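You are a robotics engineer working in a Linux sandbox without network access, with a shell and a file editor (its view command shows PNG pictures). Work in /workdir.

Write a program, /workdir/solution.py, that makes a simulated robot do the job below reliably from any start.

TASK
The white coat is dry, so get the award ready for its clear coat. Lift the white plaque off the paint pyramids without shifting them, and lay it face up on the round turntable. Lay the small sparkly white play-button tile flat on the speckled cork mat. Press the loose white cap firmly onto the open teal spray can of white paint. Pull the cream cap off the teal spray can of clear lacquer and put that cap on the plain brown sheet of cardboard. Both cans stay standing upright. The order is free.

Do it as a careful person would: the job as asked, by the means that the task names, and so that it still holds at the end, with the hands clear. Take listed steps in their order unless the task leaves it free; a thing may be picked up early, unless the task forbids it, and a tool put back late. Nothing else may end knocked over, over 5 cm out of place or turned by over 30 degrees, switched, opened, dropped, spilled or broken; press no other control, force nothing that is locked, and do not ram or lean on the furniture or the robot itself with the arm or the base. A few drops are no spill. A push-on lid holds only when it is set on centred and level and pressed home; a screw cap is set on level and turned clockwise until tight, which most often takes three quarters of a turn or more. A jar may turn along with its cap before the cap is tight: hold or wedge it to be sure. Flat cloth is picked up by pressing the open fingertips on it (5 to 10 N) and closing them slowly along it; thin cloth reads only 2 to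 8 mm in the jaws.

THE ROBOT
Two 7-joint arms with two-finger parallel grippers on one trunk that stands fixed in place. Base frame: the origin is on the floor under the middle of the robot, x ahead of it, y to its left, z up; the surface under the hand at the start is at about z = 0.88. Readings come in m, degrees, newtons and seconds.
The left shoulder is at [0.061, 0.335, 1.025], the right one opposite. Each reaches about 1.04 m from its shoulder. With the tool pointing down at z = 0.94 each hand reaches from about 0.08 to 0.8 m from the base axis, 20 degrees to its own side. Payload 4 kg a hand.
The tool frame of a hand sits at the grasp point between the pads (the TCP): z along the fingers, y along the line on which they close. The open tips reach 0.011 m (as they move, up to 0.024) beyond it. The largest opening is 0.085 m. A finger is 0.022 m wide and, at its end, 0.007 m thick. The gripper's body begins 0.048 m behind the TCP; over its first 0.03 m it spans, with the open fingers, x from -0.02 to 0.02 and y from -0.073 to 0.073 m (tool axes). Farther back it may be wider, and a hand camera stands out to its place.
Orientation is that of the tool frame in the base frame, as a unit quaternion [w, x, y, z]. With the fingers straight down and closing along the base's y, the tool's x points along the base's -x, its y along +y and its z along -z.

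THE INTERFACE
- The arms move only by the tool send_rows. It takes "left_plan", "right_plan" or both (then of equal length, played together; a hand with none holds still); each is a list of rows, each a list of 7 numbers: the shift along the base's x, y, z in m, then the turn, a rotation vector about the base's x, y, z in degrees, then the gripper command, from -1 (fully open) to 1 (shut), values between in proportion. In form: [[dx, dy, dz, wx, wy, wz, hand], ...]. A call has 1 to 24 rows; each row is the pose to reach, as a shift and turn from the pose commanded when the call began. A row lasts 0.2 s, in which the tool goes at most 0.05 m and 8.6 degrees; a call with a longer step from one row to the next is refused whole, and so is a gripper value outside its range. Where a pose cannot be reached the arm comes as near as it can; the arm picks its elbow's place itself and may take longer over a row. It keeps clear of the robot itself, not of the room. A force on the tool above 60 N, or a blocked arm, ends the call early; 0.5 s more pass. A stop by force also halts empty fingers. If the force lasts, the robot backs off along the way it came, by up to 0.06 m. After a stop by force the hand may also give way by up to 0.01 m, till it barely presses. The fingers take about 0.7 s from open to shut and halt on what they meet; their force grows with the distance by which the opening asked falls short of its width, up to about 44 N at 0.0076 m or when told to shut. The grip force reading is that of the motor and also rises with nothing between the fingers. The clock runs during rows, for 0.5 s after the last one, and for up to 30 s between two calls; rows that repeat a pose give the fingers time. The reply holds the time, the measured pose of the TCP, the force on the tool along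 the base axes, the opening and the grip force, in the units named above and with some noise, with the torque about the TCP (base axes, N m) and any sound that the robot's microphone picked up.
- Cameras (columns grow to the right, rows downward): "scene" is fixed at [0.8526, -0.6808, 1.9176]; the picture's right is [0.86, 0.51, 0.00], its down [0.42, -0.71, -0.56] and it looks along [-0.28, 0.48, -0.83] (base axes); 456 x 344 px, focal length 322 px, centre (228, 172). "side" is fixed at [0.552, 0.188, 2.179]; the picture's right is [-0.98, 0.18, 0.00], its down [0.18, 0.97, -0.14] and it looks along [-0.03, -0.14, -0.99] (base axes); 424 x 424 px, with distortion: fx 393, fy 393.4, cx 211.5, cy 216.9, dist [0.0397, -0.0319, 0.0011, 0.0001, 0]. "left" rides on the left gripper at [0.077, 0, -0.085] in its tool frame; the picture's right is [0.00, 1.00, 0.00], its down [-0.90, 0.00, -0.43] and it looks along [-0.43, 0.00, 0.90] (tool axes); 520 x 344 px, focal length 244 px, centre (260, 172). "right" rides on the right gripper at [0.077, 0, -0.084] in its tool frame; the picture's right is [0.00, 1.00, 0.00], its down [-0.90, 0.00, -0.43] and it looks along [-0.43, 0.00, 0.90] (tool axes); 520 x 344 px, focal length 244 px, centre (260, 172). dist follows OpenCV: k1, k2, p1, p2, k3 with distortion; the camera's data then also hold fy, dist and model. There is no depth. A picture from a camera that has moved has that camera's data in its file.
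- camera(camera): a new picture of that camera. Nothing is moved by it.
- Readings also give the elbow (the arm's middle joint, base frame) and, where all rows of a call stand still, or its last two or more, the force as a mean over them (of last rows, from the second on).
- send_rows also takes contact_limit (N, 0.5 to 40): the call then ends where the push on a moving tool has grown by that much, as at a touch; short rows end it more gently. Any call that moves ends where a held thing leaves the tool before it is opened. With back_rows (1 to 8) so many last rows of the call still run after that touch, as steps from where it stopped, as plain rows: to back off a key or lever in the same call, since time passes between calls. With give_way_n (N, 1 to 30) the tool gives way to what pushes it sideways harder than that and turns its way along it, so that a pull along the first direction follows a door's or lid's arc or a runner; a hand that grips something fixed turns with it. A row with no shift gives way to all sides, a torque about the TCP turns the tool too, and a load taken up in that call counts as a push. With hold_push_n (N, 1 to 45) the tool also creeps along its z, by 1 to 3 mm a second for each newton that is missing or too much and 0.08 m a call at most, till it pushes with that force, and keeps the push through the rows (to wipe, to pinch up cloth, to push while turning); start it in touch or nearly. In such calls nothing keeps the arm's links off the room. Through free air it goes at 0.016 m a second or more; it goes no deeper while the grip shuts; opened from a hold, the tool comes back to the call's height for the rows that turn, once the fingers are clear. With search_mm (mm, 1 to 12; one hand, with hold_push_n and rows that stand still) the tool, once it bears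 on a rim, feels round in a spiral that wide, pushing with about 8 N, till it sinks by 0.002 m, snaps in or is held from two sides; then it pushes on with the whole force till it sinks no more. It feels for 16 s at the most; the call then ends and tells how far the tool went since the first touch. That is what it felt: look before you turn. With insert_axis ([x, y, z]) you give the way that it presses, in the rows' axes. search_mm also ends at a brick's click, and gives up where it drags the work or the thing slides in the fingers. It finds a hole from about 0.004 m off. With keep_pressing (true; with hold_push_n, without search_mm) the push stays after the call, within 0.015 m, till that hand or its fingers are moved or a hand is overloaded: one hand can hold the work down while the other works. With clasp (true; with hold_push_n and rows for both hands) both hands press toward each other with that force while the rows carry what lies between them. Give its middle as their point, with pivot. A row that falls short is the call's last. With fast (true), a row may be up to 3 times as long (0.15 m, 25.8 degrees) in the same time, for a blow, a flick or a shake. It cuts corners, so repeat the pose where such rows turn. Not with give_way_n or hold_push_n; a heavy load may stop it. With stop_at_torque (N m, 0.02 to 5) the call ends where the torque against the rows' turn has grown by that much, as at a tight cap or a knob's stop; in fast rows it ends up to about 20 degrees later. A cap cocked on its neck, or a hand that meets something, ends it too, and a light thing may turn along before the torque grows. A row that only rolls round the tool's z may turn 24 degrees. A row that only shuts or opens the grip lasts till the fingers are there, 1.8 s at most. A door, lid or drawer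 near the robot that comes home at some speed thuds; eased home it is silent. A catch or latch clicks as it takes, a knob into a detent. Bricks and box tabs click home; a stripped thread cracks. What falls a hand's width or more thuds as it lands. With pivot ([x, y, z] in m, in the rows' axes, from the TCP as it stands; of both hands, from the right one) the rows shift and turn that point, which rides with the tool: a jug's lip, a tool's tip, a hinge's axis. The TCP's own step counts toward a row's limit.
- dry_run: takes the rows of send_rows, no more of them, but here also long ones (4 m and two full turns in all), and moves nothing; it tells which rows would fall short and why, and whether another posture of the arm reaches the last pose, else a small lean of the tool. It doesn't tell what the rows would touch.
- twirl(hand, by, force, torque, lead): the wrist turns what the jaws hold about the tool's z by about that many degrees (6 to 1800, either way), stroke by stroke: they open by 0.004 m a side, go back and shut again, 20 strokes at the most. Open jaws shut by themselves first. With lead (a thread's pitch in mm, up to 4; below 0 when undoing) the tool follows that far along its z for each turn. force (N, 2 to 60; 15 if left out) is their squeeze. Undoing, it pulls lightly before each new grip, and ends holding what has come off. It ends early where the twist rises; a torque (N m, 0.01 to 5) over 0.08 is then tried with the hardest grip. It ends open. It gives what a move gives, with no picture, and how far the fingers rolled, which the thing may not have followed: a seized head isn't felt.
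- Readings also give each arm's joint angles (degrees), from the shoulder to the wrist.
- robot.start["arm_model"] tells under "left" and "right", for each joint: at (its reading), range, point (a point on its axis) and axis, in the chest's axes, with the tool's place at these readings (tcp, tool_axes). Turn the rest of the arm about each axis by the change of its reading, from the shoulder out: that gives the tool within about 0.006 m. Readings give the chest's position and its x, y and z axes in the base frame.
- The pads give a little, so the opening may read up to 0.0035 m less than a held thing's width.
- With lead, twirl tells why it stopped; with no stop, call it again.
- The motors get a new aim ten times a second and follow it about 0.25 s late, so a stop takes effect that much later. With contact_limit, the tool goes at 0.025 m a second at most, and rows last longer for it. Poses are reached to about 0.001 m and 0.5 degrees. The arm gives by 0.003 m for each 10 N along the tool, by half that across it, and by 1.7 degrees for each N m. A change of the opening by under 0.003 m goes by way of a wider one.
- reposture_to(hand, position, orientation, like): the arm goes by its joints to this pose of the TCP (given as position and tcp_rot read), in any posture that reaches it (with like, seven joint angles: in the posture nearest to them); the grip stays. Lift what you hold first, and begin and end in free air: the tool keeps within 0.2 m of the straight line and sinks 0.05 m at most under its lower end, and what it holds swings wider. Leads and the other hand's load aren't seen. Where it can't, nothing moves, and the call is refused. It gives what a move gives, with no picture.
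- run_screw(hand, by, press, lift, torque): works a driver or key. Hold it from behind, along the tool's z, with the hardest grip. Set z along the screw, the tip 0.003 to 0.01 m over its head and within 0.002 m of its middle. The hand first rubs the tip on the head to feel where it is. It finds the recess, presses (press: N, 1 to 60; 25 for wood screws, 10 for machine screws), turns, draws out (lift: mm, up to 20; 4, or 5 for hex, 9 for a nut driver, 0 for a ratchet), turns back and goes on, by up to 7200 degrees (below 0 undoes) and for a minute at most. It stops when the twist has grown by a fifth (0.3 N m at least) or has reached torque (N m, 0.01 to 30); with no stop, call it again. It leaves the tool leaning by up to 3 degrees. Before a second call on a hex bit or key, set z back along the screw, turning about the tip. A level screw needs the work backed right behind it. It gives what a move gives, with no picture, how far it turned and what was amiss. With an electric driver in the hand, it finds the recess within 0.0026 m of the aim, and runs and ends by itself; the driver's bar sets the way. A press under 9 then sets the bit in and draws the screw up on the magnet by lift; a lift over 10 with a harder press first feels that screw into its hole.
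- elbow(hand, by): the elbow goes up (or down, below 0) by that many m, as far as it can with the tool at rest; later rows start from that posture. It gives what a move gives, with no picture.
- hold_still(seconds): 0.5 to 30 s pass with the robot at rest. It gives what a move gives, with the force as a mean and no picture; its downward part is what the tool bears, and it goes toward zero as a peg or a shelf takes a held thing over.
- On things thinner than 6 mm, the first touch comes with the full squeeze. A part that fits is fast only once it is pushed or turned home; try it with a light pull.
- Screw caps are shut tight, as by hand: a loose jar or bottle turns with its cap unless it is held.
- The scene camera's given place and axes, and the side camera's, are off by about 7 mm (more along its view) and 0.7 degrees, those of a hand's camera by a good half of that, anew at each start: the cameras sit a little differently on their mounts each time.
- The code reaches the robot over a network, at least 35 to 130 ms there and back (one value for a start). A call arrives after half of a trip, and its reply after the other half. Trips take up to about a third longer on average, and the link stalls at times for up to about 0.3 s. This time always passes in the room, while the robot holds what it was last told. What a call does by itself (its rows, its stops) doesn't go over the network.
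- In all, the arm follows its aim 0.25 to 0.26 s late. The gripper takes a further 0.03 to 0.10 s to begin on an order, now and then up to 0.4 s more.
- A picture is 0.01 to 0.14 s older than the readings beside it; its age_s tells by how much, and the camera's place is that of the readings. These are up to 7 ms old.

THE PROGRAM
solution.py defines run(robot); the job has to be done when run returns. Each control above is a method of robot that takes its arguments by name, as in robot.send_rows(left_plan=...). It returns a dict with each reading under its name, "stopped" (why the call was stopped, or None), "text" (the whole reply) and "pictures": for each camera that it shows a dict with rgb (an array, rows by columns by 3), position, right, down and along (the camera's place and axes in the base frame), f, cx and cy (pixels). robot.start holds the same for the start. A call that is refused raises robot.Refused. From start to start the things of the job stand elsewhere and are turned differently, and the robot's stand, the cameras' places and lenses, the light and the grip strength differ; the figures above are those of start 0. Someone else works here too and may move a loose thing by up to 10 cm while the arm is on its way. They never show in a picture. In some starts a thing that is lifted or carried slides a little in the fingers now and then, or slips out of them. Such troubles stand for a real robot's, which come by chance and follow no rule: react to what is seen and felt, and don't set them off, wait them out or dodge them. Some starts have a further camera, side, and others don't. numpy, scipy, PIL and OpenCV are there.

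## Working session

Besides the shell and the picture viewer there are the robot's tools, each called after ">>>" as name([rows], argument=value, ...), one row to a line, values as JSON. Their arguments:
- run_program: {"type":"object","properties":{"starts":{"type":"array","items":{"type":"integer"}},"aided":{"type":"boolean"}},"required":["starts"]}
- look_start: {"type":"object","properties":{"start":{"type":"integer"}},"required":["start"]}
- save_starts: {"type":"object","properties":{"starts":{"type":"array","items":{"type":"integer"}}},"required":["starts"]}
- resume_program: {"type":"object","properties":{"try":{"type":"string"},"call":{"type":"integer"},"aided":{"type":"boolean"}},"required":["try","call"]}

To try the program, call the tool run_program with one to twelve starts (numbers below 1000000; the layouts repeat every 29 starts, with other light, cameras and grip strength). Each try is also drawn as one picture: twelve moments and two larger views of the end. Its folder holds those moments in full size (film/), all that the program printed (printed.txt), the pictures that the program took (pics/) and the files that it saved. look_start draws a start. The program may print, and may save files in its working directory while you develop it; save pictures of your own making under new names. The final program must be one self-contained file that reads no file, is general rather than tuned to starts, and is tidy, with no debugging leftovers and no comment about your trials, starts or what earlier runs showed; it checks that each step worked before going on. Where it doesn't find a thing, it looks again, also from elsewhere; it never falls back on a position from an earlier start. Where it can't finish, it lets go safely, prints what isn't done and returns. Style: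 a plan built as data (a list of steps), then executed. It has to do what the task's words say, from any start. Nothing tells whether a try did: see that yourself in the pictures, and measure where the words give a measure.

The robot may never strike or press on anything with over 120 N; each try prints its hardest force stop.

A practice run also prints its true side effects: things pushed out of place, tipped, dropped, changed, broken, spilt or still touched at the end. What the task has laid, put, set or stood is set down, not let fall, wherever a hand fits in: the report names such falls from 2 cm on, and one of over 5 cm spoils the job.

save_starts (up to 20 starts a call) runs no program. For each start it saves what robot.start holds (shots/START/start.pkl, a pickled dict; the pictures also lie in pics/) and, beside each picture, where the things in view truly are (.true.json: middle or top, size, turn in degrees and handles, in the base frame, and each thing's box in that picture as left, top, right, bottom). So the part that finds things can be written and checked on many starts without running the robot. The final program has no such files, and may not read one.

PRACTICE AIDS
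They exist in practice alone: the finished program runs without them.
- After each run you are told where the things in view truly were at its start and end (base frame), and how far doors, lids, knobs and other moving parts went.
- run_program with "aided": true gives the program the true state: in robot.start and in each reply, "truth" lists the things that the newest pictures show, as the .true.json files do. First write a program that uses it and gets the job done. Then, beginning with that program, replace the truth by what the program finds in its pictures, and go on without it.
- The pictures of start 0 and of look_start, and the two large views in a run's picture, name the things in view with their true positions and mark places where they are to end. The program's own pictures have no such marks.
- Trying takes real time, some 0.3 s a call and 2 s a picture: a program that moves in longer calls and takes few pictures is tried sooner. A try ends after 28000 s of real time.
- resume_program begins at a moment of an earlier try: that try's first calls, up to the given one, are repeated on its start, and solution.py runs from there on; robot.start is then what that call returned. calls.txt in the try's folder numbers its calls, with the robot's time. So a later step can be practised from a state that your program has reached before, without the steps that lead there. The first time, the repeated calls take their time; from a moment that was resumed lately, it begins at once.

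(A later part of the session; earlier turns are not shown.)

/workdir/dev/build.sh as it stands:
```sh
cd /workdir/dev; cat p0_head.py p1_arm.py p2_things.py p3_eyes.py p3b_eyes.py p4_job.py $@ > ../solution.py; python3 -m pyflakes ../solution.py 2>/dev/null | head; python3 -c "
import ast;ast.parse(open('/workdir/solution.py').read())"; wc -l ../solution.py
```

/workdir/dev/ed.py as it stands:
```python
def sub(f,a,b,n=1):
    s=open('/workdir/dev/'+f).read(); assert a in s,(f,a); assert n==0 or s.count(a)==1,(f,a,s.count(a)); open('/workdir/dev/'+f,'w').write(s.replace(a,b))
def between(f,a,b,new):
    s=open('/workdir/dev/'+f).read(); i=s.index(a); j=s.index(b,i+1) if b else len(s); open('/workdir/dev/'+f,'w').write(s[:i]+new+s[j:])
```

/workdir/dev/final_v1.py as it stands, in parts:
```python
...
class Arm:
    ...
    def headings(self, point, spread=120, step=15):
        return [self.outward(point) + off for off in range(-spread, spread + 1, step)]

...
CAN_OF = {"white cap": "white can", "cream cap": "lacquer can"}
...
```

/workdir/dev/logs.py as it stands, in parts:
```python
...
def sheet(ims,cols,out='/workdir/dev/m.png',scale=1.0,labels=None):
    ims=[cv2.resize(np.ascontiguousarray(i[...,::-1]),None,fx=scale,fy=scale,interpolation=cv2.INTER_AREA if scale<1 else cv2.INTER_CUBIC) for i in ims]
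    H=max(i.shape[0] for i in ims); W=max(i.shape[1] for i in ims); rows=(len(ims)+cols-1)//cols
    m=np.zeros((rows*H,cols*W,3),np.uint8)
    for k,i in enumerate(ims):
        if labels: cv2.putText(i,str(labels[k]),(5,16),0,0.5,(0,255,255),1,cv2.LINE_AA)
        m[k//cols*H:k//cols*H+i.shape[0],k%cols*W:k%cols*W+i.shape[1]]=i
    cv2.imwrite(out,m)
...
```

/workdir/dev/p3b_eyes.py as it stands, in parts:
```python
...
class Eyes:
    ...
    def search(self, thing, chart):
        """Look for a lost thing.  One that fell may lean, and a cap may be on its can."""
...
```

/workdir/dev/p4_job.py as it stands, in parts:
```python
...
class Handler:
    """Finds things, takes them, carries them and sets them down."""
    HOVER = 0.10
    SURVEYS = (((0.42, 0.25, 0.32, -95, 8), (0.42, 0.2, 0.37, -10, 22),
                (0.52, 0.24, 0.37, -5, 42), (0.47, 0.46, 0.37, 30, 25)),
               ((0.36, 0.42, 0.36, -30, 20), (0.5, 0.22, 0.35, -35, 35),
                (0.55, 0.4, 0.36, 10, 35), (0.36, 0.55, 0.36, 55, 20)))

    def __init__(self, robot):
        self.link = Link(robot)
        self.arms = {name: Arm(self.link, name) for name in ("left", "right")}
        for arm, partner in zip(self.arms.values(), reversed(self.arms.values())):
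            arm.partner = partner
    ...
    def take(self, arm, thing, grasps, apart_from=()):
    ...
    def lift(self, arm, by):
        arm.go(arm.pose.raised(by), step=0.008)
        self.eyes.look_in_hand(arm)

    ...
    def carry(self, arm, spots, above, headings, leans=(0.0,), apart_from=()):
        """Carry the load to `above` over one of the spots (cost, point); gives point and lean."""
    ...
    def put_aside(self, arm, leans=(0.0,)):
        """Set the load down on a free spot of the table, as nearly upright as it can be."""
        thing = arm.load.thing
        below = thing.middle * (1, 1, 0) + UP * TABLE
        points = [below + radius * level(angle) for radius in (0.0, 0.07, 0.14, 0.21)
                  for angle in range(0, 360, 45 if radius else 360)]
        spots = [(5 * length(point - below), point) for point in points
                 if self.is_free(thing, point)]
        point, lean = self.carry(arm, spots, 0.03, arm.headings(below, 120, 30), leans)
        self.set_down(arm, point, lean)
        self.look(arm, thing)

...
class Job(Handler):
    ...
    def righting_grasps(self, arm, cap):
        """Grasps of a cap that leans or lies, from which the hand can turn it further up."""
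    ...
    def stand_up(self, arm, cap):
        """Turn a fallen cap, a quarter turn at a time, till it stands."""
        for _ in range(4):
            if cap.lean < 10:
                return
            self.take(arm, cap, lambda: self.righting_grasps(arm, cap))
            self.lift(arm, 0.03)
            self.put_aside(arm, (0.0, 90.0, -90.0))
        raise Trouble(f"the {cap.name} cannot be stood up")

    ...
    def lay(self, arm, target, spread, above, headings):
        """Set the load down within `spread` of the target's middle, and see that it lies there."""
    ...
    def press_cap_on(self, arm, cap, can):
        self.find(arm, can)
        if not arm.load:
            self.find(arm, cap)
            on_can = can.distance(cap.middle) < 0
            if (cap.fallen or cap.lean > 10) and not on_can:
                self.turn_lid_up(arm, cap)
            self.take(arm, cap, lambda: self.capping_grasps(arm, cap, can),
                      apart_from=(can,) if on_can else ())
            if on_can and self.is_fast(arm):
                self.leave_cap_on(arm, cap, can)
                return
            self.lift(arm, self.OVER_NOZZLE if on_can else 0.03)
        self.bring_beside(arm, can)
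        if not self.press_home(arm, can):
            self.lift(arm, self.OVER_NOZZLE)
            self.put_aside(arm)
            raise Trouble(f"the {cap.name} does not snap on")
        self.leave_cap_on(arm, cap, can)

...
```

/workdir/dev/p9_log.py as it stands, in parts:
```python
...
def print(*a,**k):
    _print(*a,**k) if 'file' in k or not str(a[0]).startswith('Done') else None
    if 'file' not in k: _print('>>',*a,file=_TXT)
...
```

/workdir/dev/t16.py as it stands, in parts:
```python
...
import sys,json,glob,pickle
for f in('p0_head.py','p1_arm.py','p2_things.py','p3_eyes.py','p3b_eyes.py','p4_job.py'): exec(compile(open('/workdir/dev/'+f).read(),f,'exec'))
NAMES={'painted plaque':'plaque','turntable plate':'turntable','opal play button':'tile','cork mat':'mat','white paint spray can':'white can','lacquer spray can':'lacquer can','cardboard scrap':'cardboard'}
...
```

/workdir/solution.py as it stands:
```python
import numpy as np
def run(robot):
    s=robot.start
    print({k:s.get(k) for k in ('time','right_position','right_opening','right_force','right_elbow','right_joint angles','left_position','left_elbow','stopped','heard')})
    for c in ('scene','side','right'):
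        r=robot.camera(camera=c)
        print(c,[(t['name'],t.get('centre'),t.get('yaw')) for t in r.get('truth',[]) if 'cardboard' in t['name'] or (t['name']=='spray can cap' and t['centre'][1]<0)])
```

>>> resume_program(try="026_start1021", call=174, aided=true)

```text
start 1021: the program ran to its end; ended at 275 s after 3 calls; force stops 0; side effects: lacquer can/cap is still touched; picture: runs/027_start1021/film.png
truly, at the start (base frame, m): painted plaque middle [0.539, -0.023, 0.936], turned -90.0 degrees; turntable top [0.41, -0.25, 0.909], turned -90.0 degrees; opal play button middle [0.327, 0.074, 0.883], turned 89.0 degrees; cork mat top [0.382, 0.48, 0.885], turned -109.0 degrees; white paint spray can middle [0.509, 0.218, 0.97], turned 86.0 degrees; lacquer spray can middle [0.741, -0.218, 0.97], turned -177.0 degrees; cardboard scrap middle [0.439, -0.612, 0.881], turned -58.0 degrees; white paint nozzle middle [0.509, 0.218, 1.072], slid to -0.0 (shut 0.0, open 0.003); spray can cap middle [0.39, 0.2, 0.905], turned -90.0 degrees; turntable plate middle [0.41, -0.25, 0.902], turned to 0.0 degrees (shut 0.0, open 360.0); paint pyramid middle [0.493, -0.085, 0.903], turned -79.0 degrees; paint pyramid middle [0.476, 0.02, 0.903], turned -91.0 degrees; paint pyramid middle [0.617, -0.084, 0.903], turned -82.0 degrees; used tape loop middle [0.571, -0.284, 0.888], turned -95.0 degrees; paint pyramid middle [0.598, 0.03, 0.903], turned -52.0 degrees; spray can cap middle [0.741, -0.218, 1.061], turned -177.0 degrees
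truly, at the end (base frame, m): painted plaque middle [0.41, -0.249, 0.918], turned -90.0 degrees; turntable top [0.41, -0.25, 0.909], turned -90.0 degrees; opal play button middle [0.38, 0.482, 0.888], turned 115.0 degrees; cork mat top [0.382, 0.48, 0.885], turned -109.0 degrees; white paint spray can middle [0.509, 0.218, 0.97], turned 86.0 degrees; lacquer spray can middle [0.742, -0.216, 0.97], turned -176.0 degrees; cardboard scrap middle [0.439, -0.612, 0.881], turned -58.0 degrees; spray can cap middle [0.537, -0.487, 0.952], turned -177.0 degrees; used tape loop middle [0.571, -0.284, 0.888], turned -95.0 degrees; turntable plate middle [0.41, -0.25, 0.902], turned to 0.0 degrees (shut 0.0, open 360.0); cork mat middle [0.382, 0.48, 0.882], turned -107.0 degrees; lacquer nozzle middle [0.742, -0.216, 1.072], slid to -0.0 (shut 0.0, open 0.003); bag of rags middle [0.889, -0.558, 1.01]; mixing cup middle [0.575, 0.565, 0.908], turned -90.0 degrees; paint pyramid middle [0.493, -0.085, 0.903], turned -79.0 degrees; paint pyramid middle [0.617, -0.084, 0.903], turned -82.0 degrees
truly, parts that move: white paint nozzle slides from 0 (shut) to 3 (open) mm: -0 at the start, -0 to -0 on the way, -0 at the end; turntable plate turns from 0 (shut) to 360 (open) degrees: 0 at the start, 0 to 0 on the way, 0 at the end; lacquer nozzle slides from 0 (shut) to 3 (open) mm: -0 at the start, -0 to -0 on the way, -0 at the end
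{'time': 274.9, 'right_position': [0.5376, -0.4873, 0.9592], 'right_opening': 0.0647, 'right_force': [0.5, 1.0, -0.1], 'right_elbow': [0.1587, -0.3774, 1.4327], 'right_joint angles': [-23.6, 15.2, -7.6, 115.7, 12.4, 19.1, -15.0], 'left_position': [0.3011, 0.5995, 1.2087], 'left_elbow': [-0.0074, 0.3641, 1.4396], 'stopped': None, 'heard': None}
scene [('cardboard scrap', [0.439, -0.612, 0.881], -58.0), ('spray can cap', [0.537, -0.487, 0.952], -177.0)]
side [('cardboard scrap', [0.439, -0.612, 0.881], -58.0), ('spray can cap', [0.537, -0.487, 0.952], -177.0)]
right [('cardboard scrap', [0.439, -0.612, 0.881], -58.0), ('spray can cap', [0.537, -0.487, 0.952], -177.0)]
```

>>> resume_program(try="026_start1021", call=175, aided=true)

```text
start 1021: the program ran to its end; ended at 277 s after 3 calls; force stops 0; side effects: lacquer can/cap is still touched; picture: runs/028_start1021/film.png
truly, at the start (base frame, m): painted plaque middle [0.539, -0.023, 0.936], turned -90.0 degrees; turntable top [0.41, -0.25, 0.909], turned -90.0 degrees; opal play button middle [0.327, 0.074, 0.883], turned 89.0 degrees; cork mat top [0.382, 0.48, 0.885], turned -109.0 degrees; white paint spray can middle [0.509, 0.218, 0.97], turned 86.0 degrees; lacquer spray can middle [0.741, -0.218, 0.97], turned -177.0 degrees; cardboard scrap middle [0.439, -0.612, 0.881], turned -58.0 degrees; white paint nozzle middle [0.509, 0.218, 1.072], slid to -0.0 (shut 0.0, open 0.003); spray can cap middle [0.39, 0.2, 0.905], turned -90.0 degrees; turntable plate middle [0.41, -0.25, 0.902], turned to 0.0 degrees (shut 0.0, open 360.0); paint pyramid middle [0.493, -0.085, 0.903], turned -79.0 degrees; paint pyramid middle [0.476, 0.02, 0.903], turned -91.0 degrees; paint pyramid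 middle [0.617, -0.084, 0.903], turned -82.0 degrees; used tape loop middle [0.571, -0.284, 0.888], turned -95.0 degrees; paint pyramid middle [0.598, 0.03, 0.903], turned -52.0 degrees; spray can cap middle [0.741, -0.218, 1.061], turned -177.0 degrees
truly, at the end (base frame, m): painted plaque middle [0.41, -0.249, 0.918], turned -90.0 degrees; turntable top [0.41, -0.25, 0.909], turned -90.0 degrees; opal play button middle [0.38, 0.482, 0.888], turned 115.0 degrees; cork mat top [0.382, 0.48, 0.885], turned -109.0 degrees; white paint spray can middle [0.509, 0.218, 0.97], turned 86.0 degrees; lacquer spray can middle [0.742, -0.216, 0.97], turned -176.0 degrees; cardboard scrap middle [0.439, -0.612, 0.881], turned -58.0 degrees; spray can cap middle [0.439, -0.613, 0.936], turned -177.0 degrees; cork mat middle [0.382, 0.48, 0.882], turned -107.0 degrees; used tape loop middle [0.571, -0.284, 0.888], turned -95.0 degrees; turntable plate middle [0.41, -0.25, 0.902], turned to 0.0 degrees (shut 0.0, open 360.0); paint brush middle [0.715, -0.9, 0.887], turned -90.0 degrees; mixing cup middle [0.575, 0.565, 0.908], turned -90.0 degrees; grey primer spray can middle [0.335, -1.05, 0.97], turned -75.0 degrees
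truly, parts that move: white paint nozzle slides from 0 (shut) to 3 (open) mm: -0 at the start, -0 to -0 on the way, -0 at the end; turntable plate turns from 0 (shut) to 360 (open) degrees: 0 at the start, 0 to 0 on the way, 0 at the end
{'time': 276.6, 'right_position': [0.4398, -0.6131, 0.9428], 'right_opening': 0.0647, 'right_force': [0.6, 0.9, -0.3], 'right_elbow': [0.0927, -0.4484, 1.4287], 'right_joint angles': [-71.9, 17.6, -34.0, 120.1, -1.8, 16.2, 21.8], 'left_position': [0.3011, 0.5996, 1.2087], 'left_elbow': [-0.0074, 0.3641, 1.4396], 'stopped': None, 'heard': None}
scene [('cardboard scrap', [0.439, -0.612, 0.881], -58.0), ('spray can cap', [0.439, -0.613, 0.936], -177.0)]
side [('cardboard scrap', [0.439, -0.612, 0.881], -58.0), ('spray can cap', [0.439, -0.613, 0.936], -177.0)]
right [('cardboard scrap', [0.439, -0.612, 0.881], -58.0), ('spray can cap', [0.439, -0.613, 0.936], -177.0)]
```

```bash
cd /workdir; cp dev/final_v1.py solution.py; cd runs; for r in 025_start47 009_start15; do echo == $r; n=$(grep -n '\[cardboard' $r/trace.txt | head -1 | cut -d: -f1); sed -n "$((n-4)),$((n+3))p" $r/trace.txt | sed -e 's/J\[[^]]*\] //' | cut -c1-330; done; echo; echo "all logged slides of caps:"; grep -h -B1 "cap has slid far" 0{21,22,25}*/trace.txt | grep "look_in_hand" | cut -c1-170
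```

```text
== 025_start47
 261.5 L go<withdraw<let_go<pull_cap_off n2 p[0.5286, -0.42, 0.9888] h-58 t78 F[0.2, 0.5, 0.0] op0.0847 Esag-0.00,gap0.100  
 267.5 L go<follow<travel<park<make_room n20 p[0.3687, 0.2271, 1.2106] h3 t40 F[-0.6, 0.9, -0.2] op0.0847 Esag0.04,gap0.128  
 270.5 L go<follow<travel<park<make_room n8 p[0.301, 0.6009, 1.2072] h45 t15 F[-0.3, 0.7, -0.2] op0.0847 Esag0.00,gap0.135  
 277.1 R go<follow<travel<carry<lay<lay_cap n17 p[0.3742, -0.5675, 0.9496] h-67 t30 F[2.1, 0.3, 3.7] op0.0604 Esag-0.00,gap0.135  
#44 camera right picture<look_in_hand<carry<lay<lay_cap cream cap [cardboard [0.373, -0.569, 0.881]->[0.366, -0.579, 0.881] yaw 57.0 tilt 0] [cream cap [0.58, -0.505, 1.131]->[0.371, -0.558, 0.906] yaw -35.0 tilt 0]
   = look_in_hand OK [0.62 0.54] need 0.32 moved 36.0 cream cap mid [0.3706, -0.5587, 0.9062] yaw -19 lean 0.2 err -0.4,-0.7,0.2 truetilt 0
>> Trouble: the cream cap has slid far in the fingers.
 279.6 R set_opening<let_go<empty_hand n2 p[0.374, -0.5675, 0.9498] h-67 t30 F[-0.3, -0.8, 0.3] op0.083 Esag-0.00,gap0.135  
== 009_start15
>> Trouble: the cream cap has slipped from the fingers.
 221.1 R go<empty_hand n3 p[0.4416, -0.6635, 1.0092] h-32 t31 F[0.2, 0.7, 0.3] op0.0001  
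 222.9 R set_opening<empty_hand n2 p[0.4417, -0.6636, 1.0089] h-32 t31 F[-0.6, -0.4, 0.3] op0.0854  
 226.8 R go<travel<overlook<find<lay_cap n12 p[0.58, -0.3626, 1.1723] h-49 t16 F[-0.2, 0.0, -0.6] op0.0854  
#38 camera right find<lay_cap cream cap [cardboard [0.43, -0.737, 0.881]->[0.408, -0.765, 0.881] yaw -46.0 tilt 0] [cream cap [0.753, -0.318, 1.129]->[0.532, -0.645, 0.905] yaw -106.0 tilt 0]
 230.7 R go<travel<overlook<find<lay_cap n8 p[0.4413, -0.39, 1.1108] h-8 t40 F[-0.2, -0.1, -0.5] op0.0854  
#39 camera right find<lay_cap cream cap
 233.2 R go<travel<overlook<find<lay_cap n8 p[0.5652, -0.4595, 1.1716] h32 t15 F[0.6, 0.4, 1.2] op0.0854  

all logged slides of caps:
   = look_in_hand OK [0.60 0.48] need 0.32 moved 28.7 cream cap mid [0.3384, -0.596, 0.9065] yaw -14 lean 0.2 err -0.6,-0.0,0.5 truetilt 0
   = look_in_hand OK [0.65 0.53] need 0.32 moved 30.2 cream cap mid [0.4266, -0.6901, 0.9062] yaw 3 lean 0.1 err -0.4,-0.1,0.2 truetilt 0
   = look_in_hand OK [0.62 0.54] need 0.32 moved 36.0 cream cap mid [0.3706, -0.5587, 0.9062] yaw -19 lean 0.2 err -0.4,-0.7,0.2 truetilt 0
```

```bash
cd /workdir/runs; echo "in-hand corrections over 5 mm, by thing:"; grep -h "= look_in_hand OK" 0{10,12,13,14,15,16,17,18,21,22,25}*/trace.txt 2>/dev/null | python3 -c "
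import sys,re,collections
d=collections.defaultdict(list)
for l in sys.stdin:
    m=re.search(r'moved ([\d.]+) (.*?) mid .* lean ([\d.]+)',l)
    if m: d[m[2]].append((float(m[1]),float(m[3])))
for k,v in d.items(): print(k,len(v),sorted([x for x in v if x[0]>5],reverse=True)[:14])
"; echo; grep -h "^>> Trouble" 0{10,12,13,14,15,16,17,18,21,22,25}*/trace.txt 2>/dev/null | sort | uniq -c | sort -rn | cut -c1-140 | head -20; ls | cut -c1-3 | uniq -c | tr '\n' ' '
```

```text
in-hand corrections over 5 mm, by thing:
white cap 332 [(24.2, 0.0), (6.6, 0.3), (5.6, 0.0), (5.2, 12.7)]
tile 159 [(13.5, 0.2), (12.5, 0.0)]
plaque 142 [(12.7, 0.0), (11.3, 3.7), (11.2, 0.1), (7.5, 1.4), (5.4, 0.2), (5.4, 0.1)]
cream cap 151 [(36.0, 0.2), (33.7, 0.4), (30.2, 0.1), (28.7, 0.2)]
lacquer can 147 [(20.1, 0.5), (14.5, 0.2), (13.9, 0.4), (13.4, 0.3), (12.9, 0.4), (11.8, 0.1)]

     42 >> Trouble: the left hand finds no way to where it is needed.
     23 >> Trouble: the tile has slipped from the fingers.
     12 >> Trouble: the lacquer can is not to be found.
      7 >> Trouble: the white cap has slipped from the fingers.
      7 >> Trouble: the right hand finds no way to where it is needed.
      6 >> Trouble: the lacquer can has slid down onto the table.
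      4 >> Trouble: the cream cap has slid far in the fingers.
      3 >> Trouble: the cap cannot be brought to the white can.
      2 >> Trouble: the left hand did not get where it was sent.
      1 >> Trouble: the white cap does not snap on.
      1 >> Trouble: the right hand was stopped: stopped in row 1 (right hand): the arm was blocked (forearm on something outside); the comma
      1 >> Trouble: the right hand gets no hold of the cream cap.
      1 >> Trouble: the plaque has slid far in the fingers.
      1 >> Trouble: the left hand was stopped: stopped in row 4 (left hand): the arm was blocked (forearm on something outside); the command
      1 >> Trouble: the left hand was stopped: stopped in row 1 (left hand): the held thing left the tool; the commanded pose is now the mea
      1 >> Trouble: the left hand gets no hold of the tile.
      1 >> Trouble: the lacquer can has slid far in the fingers.
      1 >> Trouble: the cream cap is still on its can.
      1 003       1 004       2 005       4 006       4 007      10 008       8 009      12 010       6 011       6 012       1 013       1 014       1 016      11 017       1 018       1 019       1 020      12 021      12 022      12 023      10 024      12 025      12 026       1 027       1 028 
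```

```bash
cd /workdir/dev; python3 - <<'E'
from ed import *
sub('p4_job.py','''    HOVER = 0.10
''','''    HOVER = 0.10
    CAP_LIFT = 0.045  # So high, the fingertips cannot drag a cap that has slid down to the table.
''')
sub('p4_job.py','''        point, lean = self.carry(arm, spots, 0.03, arm.headings(below, 120, 30), leans)
''','''        above = self.CAP_LIFT if thing.name in CAN_OF else 0.03
        point, lean = self.carry(arm, spots, above, arm.headings(below, 120, 30), leans)
''')
sub('p4_job.py','''            self.take(arm, cap, lambda: self.righting_grasps(arm, cap))
            self.lift(arm, 0.03)
''','''            self.take(arm, cap, lambda: self.righting_grasps(arm, cap))
            self.lift(arm, self.CAP_LIFT)
''')
sub('p4_job.py','''self.OVER_NOZZLE if on_can else 0.03)''','''self.OVER_NOZZLE if on_can else self.CAP_LIFT)''')
sub('p4_job.py','''            self.lift(arm, 0.03)
        self.lay(arm, sheet, 0.03, 0.03, arm.headings(sheet.foot))
''','''            self.lift(arm, self.CAP_LIFT)
        self.lay(arm, sheet, 0.03, self.CAP_LIFT, arm.headings(sheet.foot))
''')
E
sh build.sh; awk 'length>100' ../solution.py; diff final_v1.py ../solution.py; cat t16.py | head -60
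```

```text
1903 ../solution.py
1258a1259
>     CAP_LIFT = 0.045  # So high, the fingertips cannot drag a cap that has slid down to the table.
1475c1476,1477
<         point, lean = self.carry(arm, spots, 0.03, arm.headings(below, 120, 30), leans)
---
>         above = self.CAP_LIFT if thing.name in CAN_OF else 0.03
>         point, lean = self.carry(arm, spots, above, arm.headings(below, 120, 30), leans)
1592c1594
<             self.lift(arm, 0.03)
---
>             self.lift(arm, self.CAP_LIFT)
1736c1738
<             self.lift(arm, self.OVER_NOZZLE if on_can else 0.03)
---
>             self.lift(arm, self.OVER_NOZZLE if on_can else self.CAP_LIFT)
1804,1805c1806,1807
<             self.lift(arm, 0.03)
<         self.lay(arm, sheet, 0.03, 0.03, arm.headings(sheet.foot))
---
>             self.lift(arm, self.CAP_LIFT)
>         self.lay(arm, sheet, 0.03, self.CAP_LIFT, arm.headings(sheet.foot))
# offline: load routes on all layouts, with a perfect robot
import sys,json,glob,pickle
for f in('p0_head.py','p1_arm.py','p2_things.py','p3_eyes.py','p3b_eyes.py','p4_job.py'): exec(compile(open('/workdir/dev/'+f).read(),f,'exec'))
NAMES={'painted plaque':'plaque','turntable plate':'turntable','opal play button':'tile','cork mat':'mat','white paint spray can':'white can','lacquer spray can':'lacquer can','cardboard scrap':'cardboard'}
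class R:
    class Refused(Exception): pass
def layout(s):
    out={}
    for k in (s,s+29):
      for f in sorted(glob.glob(f'/workdir/shots/{k}/pics/*.true.json')):
        for t in json.load(open(f))['things']:
            n=NAMES.get(t['name'])
            if t['name']=='spray can cap' and t['centre'][1]>-0.09 and t['centre'][2]<0.95: n='white cap'
            if n and 'centre' in t: out.setdefault(n,t)
            if n=='mat' and 'top' in t: out.setdefault(n,dict(t,centre=t['top']))
    return out
Arm.position=property(lambda s:s.pose.at if hasattr(s,'pose') else s.reading('position'))
_rot=Arm.rot; Arm.rot=property(lambda s:s.pose.rot if hasattr(s,'pose') else _rot.fget(s))
Arm.opening=property(lambda s:getattr(s,'op',OPEN))
_rd=Arm.reading; Arm.reading=lambda s,k:s.wrist_and_elbow(s.pose)[1] if k=='elbow' else np.array([0,0,0,80,0,80,0.]) if k=='joint angles' else _rd(s,k)
Arm.can_follow=lambda s,p:True
PATH=[]
def send(s,steps,**o):
    for p in steps:
        s.pose=p; s.follow_load()
        if s.load: PATH.append((s.load.thing.name,s.load.thing.middle.copy(),s.load.thing.bottom))
    return dict(stopped='touch' if o.get('contact_limit') in(5.0,22.0) and s.load else None,heard='snap')
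Arm.send=send
def grip(s,w): s.op=w; return True
Arm.grip=grip
def so(s,o): s.op=o; s.asked_opening=o
Arm.set_opening=so
Arm.lost_load=lambda s:False
Arm.reposture=lambda s,p:setattr(s,'pose',p)
Eyes.look=lambda s,a,t:setattr(a,'op',a.op if a.load else a.asked_opening) or True
Eyes.look_in_hand=lambda s,a:None
def setup(s):
    r=R(); r.start=pickle.load(open(f'/workdir/shots/{s}/start.pkl','rb')); j=Job(r); T=layout(s)
    for n,t in T.items():
        th=j.things[n]; th.found=True; th.foot=np.array([*t['centre'][:2],th.foot[2]]); th.rot=turn(UP*(t.get('yaw',0)+(90 if n=='plaque' else 0)))
    tt=j.things['turntable']; tt.foot=j.things['plaque'].foot*(1,1,0)+(-0.129,-0.227,TABLE); tt.found=True
    j.eyes.table_edge=tt.foot[0]-0.14; j.note_pyramids()
    for a in j.arms.values(): a.pose=Mover.rest(a)
    return j
if __name__=='__main__':
  for s in eval(sys.argv[1]):
    j=setup(s); PATH.clear(); miss=[n for n,t in j.things.items() if not t.found and n!='cream cap']
    if miss: print(s,'missing',miss); continue
    j.work(PLAN,Counter()); out=''
    for n,tg in(('white cap',None),('tile','mat'),('plaque','turntable'),('cream cap','cardboard'),('lacquer can',None)):
        P=[p for p in PATH if p[0]==n]
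        if not P: continue
        M=np.array([p[1] for p in P]); B=np.array([p[2] for p in P]); over=''
        if tg: over=' over %.3f'%(max(B[j.things[tg].beside(M)<0.03],default=9)-j.things[tg].top)
        out+=f' | {n[:6]} edge {M[:,0].min()-j.eyes.table_edge:.2f} hi {B.max()-TABLE:.3f} L {np.linalg.norm(np.diff(M,axis=0),axis=1).sum():.2f}{over}'
    print(s,out,[st.text for st in PLAN if not j.is_done(st)] or '',flush=True)
```

```bash
cd /workdir/dev; (python3 t16.py "range(0,15)" > o1.txt 2>&1 &); python3 t16.py "range(15,29)" > o2.txt 2>&1; sleep 20; cat o1.txt o2.txt | sed -e 's/edge /e/g' | cut -c1-260; cp ../solution.py final_v2.py; md5sum ../solution.py
```

```text
0  | white  e0.12 hi 0.226 L 0.59 | tile e0.07 hi 0.027 L 0.43 over 0.022 | plaque e0.14 hi 0.082 L 0.36 over 0.054 | cream  e0.11 hi 0.235 L 0.78 over 0.055 
1  | white  e0.12 hi 0.226 L 0.56 | tile e0.08 hi 0.027 L 0.40 over 0.022 | plaque e0.14 hi 0.083 L 0.36 over 0.055 | cream  e0.22 hi 0.241 L 0.69 over 0.066 
2  | white  e0.12 hi 0.226 L 0.67 | tile e0.09 hi 0.027 L 0.34 over 0.022 | plaque e0.14 hi 0.084 L 0.36 over 0.056 | cream  e0.16 hi 0.241 L 0.74 over 0.056 
3  | white  e0.12 hi 0.226 L 0.57 | tile e0.14 hi 0.027 L 0.38 over 0.022 | plaque e0.14 hi 0.084 L 0.36 over 0.056 | cream  e0.24 hi 0.235 L 0.65 over 0.096 
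4  | white  e0.12 hi 0.226 L 0.59 | tile e0.04 hi 0.027 L 0.44 over 0.022 | plaque e0.14 hi 0.085 L 0.36 over 0.057 | cream  e0.14 hi 0.241 L 0.70 over 0.237 
5  | white  e0.12 hi 0.226 L 0.60 | tile e0.10 hi 0.027 L 0.35 over 0.022 | plaque e0.14 hi 0.082 L 0.38 over 0.054 | cream  e0.08 hi 0.241 L 0.82 over 0.058 
6  | white  e0.12 hi 0.219 L 0.47 | tile e0.06 hi 0.027 L 0.45 over 0.022 | plaque e0.14 hi 0.084 L 0.36 over 0.056 | cream  e0.17 hi 0.241 L 0.83 over 0.058 
7  | white  e0.12 hi 0.226 L 0.67 | tile e0.05 hi 0.027 L 0.38 over 0.022 | plaque e0.14 hi 0.084 L 0.36 over 0.056 | cream  e0.14 hi 0.235 L 0.54 over 0.234 
8  | white  e0.12 hi 0.219 L 0.47 | tile e0.03 hi 0.027 L 0.55 over 0.022 | plaque e0.14 hi 0.083 L 0.36 over 0.055 | cream  e0.19 hi 0.235 L 0.54 over 0.234 | lacque e0.39 hi 0.012 L 0.32 
9  | white  e0.12 hi 0.226 L 0.58 | tile e0.09 hi 0.027 L 0.46 over 0.022 | plaque e0.14 hi 0.085 L 0.36 over 0.057 | cream  e0.17 hi 0.241 L 0.61 over 0.058 | lacque e0.45 hi 0.012 L 0.25 
10  | white  e0.12 hi 0.226 L 0.54 | tile e0.11 hi 0.027 L 0.34 over 0.022 | plaque e0.14 hi 0.085 L 0.36 over 0.057 | cream  e0.11 hi 0.235 L 0.53 over 0.234 | lacque e0.34 hi 0.012 L 0.27 
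11  | white  e0.12 hi 0.226 L 0.59 | tile e0.07 hi 0.027 L 0.44 over 0.022 | plaque e0.14 hi 0.082 L 0.36 over 0.054 | cream  e0.15 hi 0.235 L 0.56 over 0.224 
12  | white  e0.12 hi 0.216 L 0.66 | tile e0.04 hi 0.027 L 0.37 over 0.022 | plaque e0.14 hi 0.082 L 0.38 over 0.054 | cream  e0.13 hi 0.241 L 0.78 over 0.056 
13  | white  e0.12 hi 0.226 L 0.64 | tile e0.10 hi 0.027 L 0.39 over 0.022 | plaque e0.14 hi 0.083 L 0.36 over 0.055 | cream  e0.13 hi 0.241 L 0.65 over 0.058 
14  | white  e0.03 hi 0.219 L 0.65 | tile e0.06 hi 0.022 L 0.72 over 0.017 | plaque e0.14 hi 0.084 L 0.39 over 0.056 | cream  e0.28 hi 0.241 L 0.80 over 0.058 
15  | white  e0.12 hi 0.219 L 0.46 | tile e0.06 hi 0.027 L 0.36 over 0.022 | plaque e0.14 hi 0.085 L 0.36 over 0.057 | cream  e0.16 hi 0.241 L 0.87 over 0.056 
16  | white  e0.12 hi 0.226 L 0.72 | tile e0.09 hi 0.027 L 0.52 over 0.022 | plaque e0.14 hi 0.082 L 0.36 over 0.054 | cream  e0.10 hi 0.241 L 0.80 over 0.061 
17  | white  e0.12 hi 0.226 L 0.59 | tile e0.09 hi 0.027 L 0.40 over 0.022 | plaque e0.14 hi 0.084 L 0.36 over 0.056 | cream  e0.13 hi 0.235 L 0.52 over 0.234 
18  | white  e0.12 hi 0.219 L 0.46 | tile e0.10 hi 0.027 L 0.35 over 0.022 | plaque e0.14 hi 0.084 L 0.36 over 0.056 | cream  e0.10 hi 0.235 L 0.56 over 0.234 | lacque e0.34 hi 0.012 L 0.30 
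19  | white  e0.12 hi 0.226 L 0.61 | tile e0.07 hi 0.027 L 0.38 over 0.022 | plaque e0.14 hi 0.084 L 0.36 over 0.056 | cream  e0.12 hi 0.241 L 0.56 over 0.240 | lacque e0.31 hi 0.012 L 0.19 
20  | white  e0.12 hi 0.226 L 0.53 | tile e0.10 hi 0.027 L 0.38 over 0.022 | plaque e0.14 hi 0.082 L 0.36 over 0.054 | cream  e0.17 hi 0.241 L 0.61 over 0.058 
21  | white  e0.12 hi 0.219 L 0.47 | tile e0.09 hi 0.027 L 0.45 over 0.022 | plaque e0.14 hi 0.085 L 0.36 over 0.057 | cream  e0.25 hi 0.241 L 0.63 over 0.058 
22  | white  e0.12 hi 0.226 L 0.53 | tile e0.06 hi 0.027 L 0.43 over 0.022 | plaque e0.14 hi 0.083 L 0.36 over 0.055 | cream  e0.25 hi 0.241 L 0.54 over 0.240 
23  | white  e0.12 hi 0.226 L 0.57 | tile e0.08 hi 0.027 L 0.37 over 0.022 | plaque e0.14 hi 0.085 L 0.36 over 0.057 | cream  e0.10 hi 0.235 L 0.56 over 0.234 | lacque e0.33 hi 0.012 L 0.26 
24  | white  e0.12 hi 0.226 L 0.71 | tile e0.10 hi 0.027 L 0.45 over 0.022 | plaque e0.14 hi 0.084 L 0.36 over 0.056 | cream  e0.22 hi 0.235 L 0.58 over 0.096 
25  | white  e0.12 hi 0.219 L 0.48 | tile e0.08 hi 0.027 L 0.38 over 0.022 | plaque e0.14 hi 0.084 L 0.36 over 0.056 | cream  e0.12 hi 0.241 L 0.84 over 0.058 
26  | white  e0.12 hi 0.226 L 0.59 | tile e0.11 hi 0.027 L 0.32 over 0.022 | plaque e0.14 hi 0.082 L 0.36 over 0.054 | cream  e0.14 hi 0.241 L 0.55 over 0.240 | lacque e0.26 hi 0.012 L 0.37 
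27  | white  e0.12 hi 0.219 L 0.47 | tile e0.06 hi 0.027 L 0.39 over 0.022 | plaque e0.14 hi 0.082 L 0.36 over 0.054 | cream  e0.10 hi 0.235 L 0.54 over 0.234 
28  | white  e0.12 hi 0.219 L 0.45 | tile e0.04 hi 0.027 L 0.46 over 0.022 | plaque e0.14 hi 0.085 L 0.36 over 0.057 | cream  e0.21 hi 0.235 L 0.55 over 0.224 | lacque e0.37 hi 0.012 L 0.39 
066d0e83e810483ce5f5ba2ad5677d9a  ../solution.py
```

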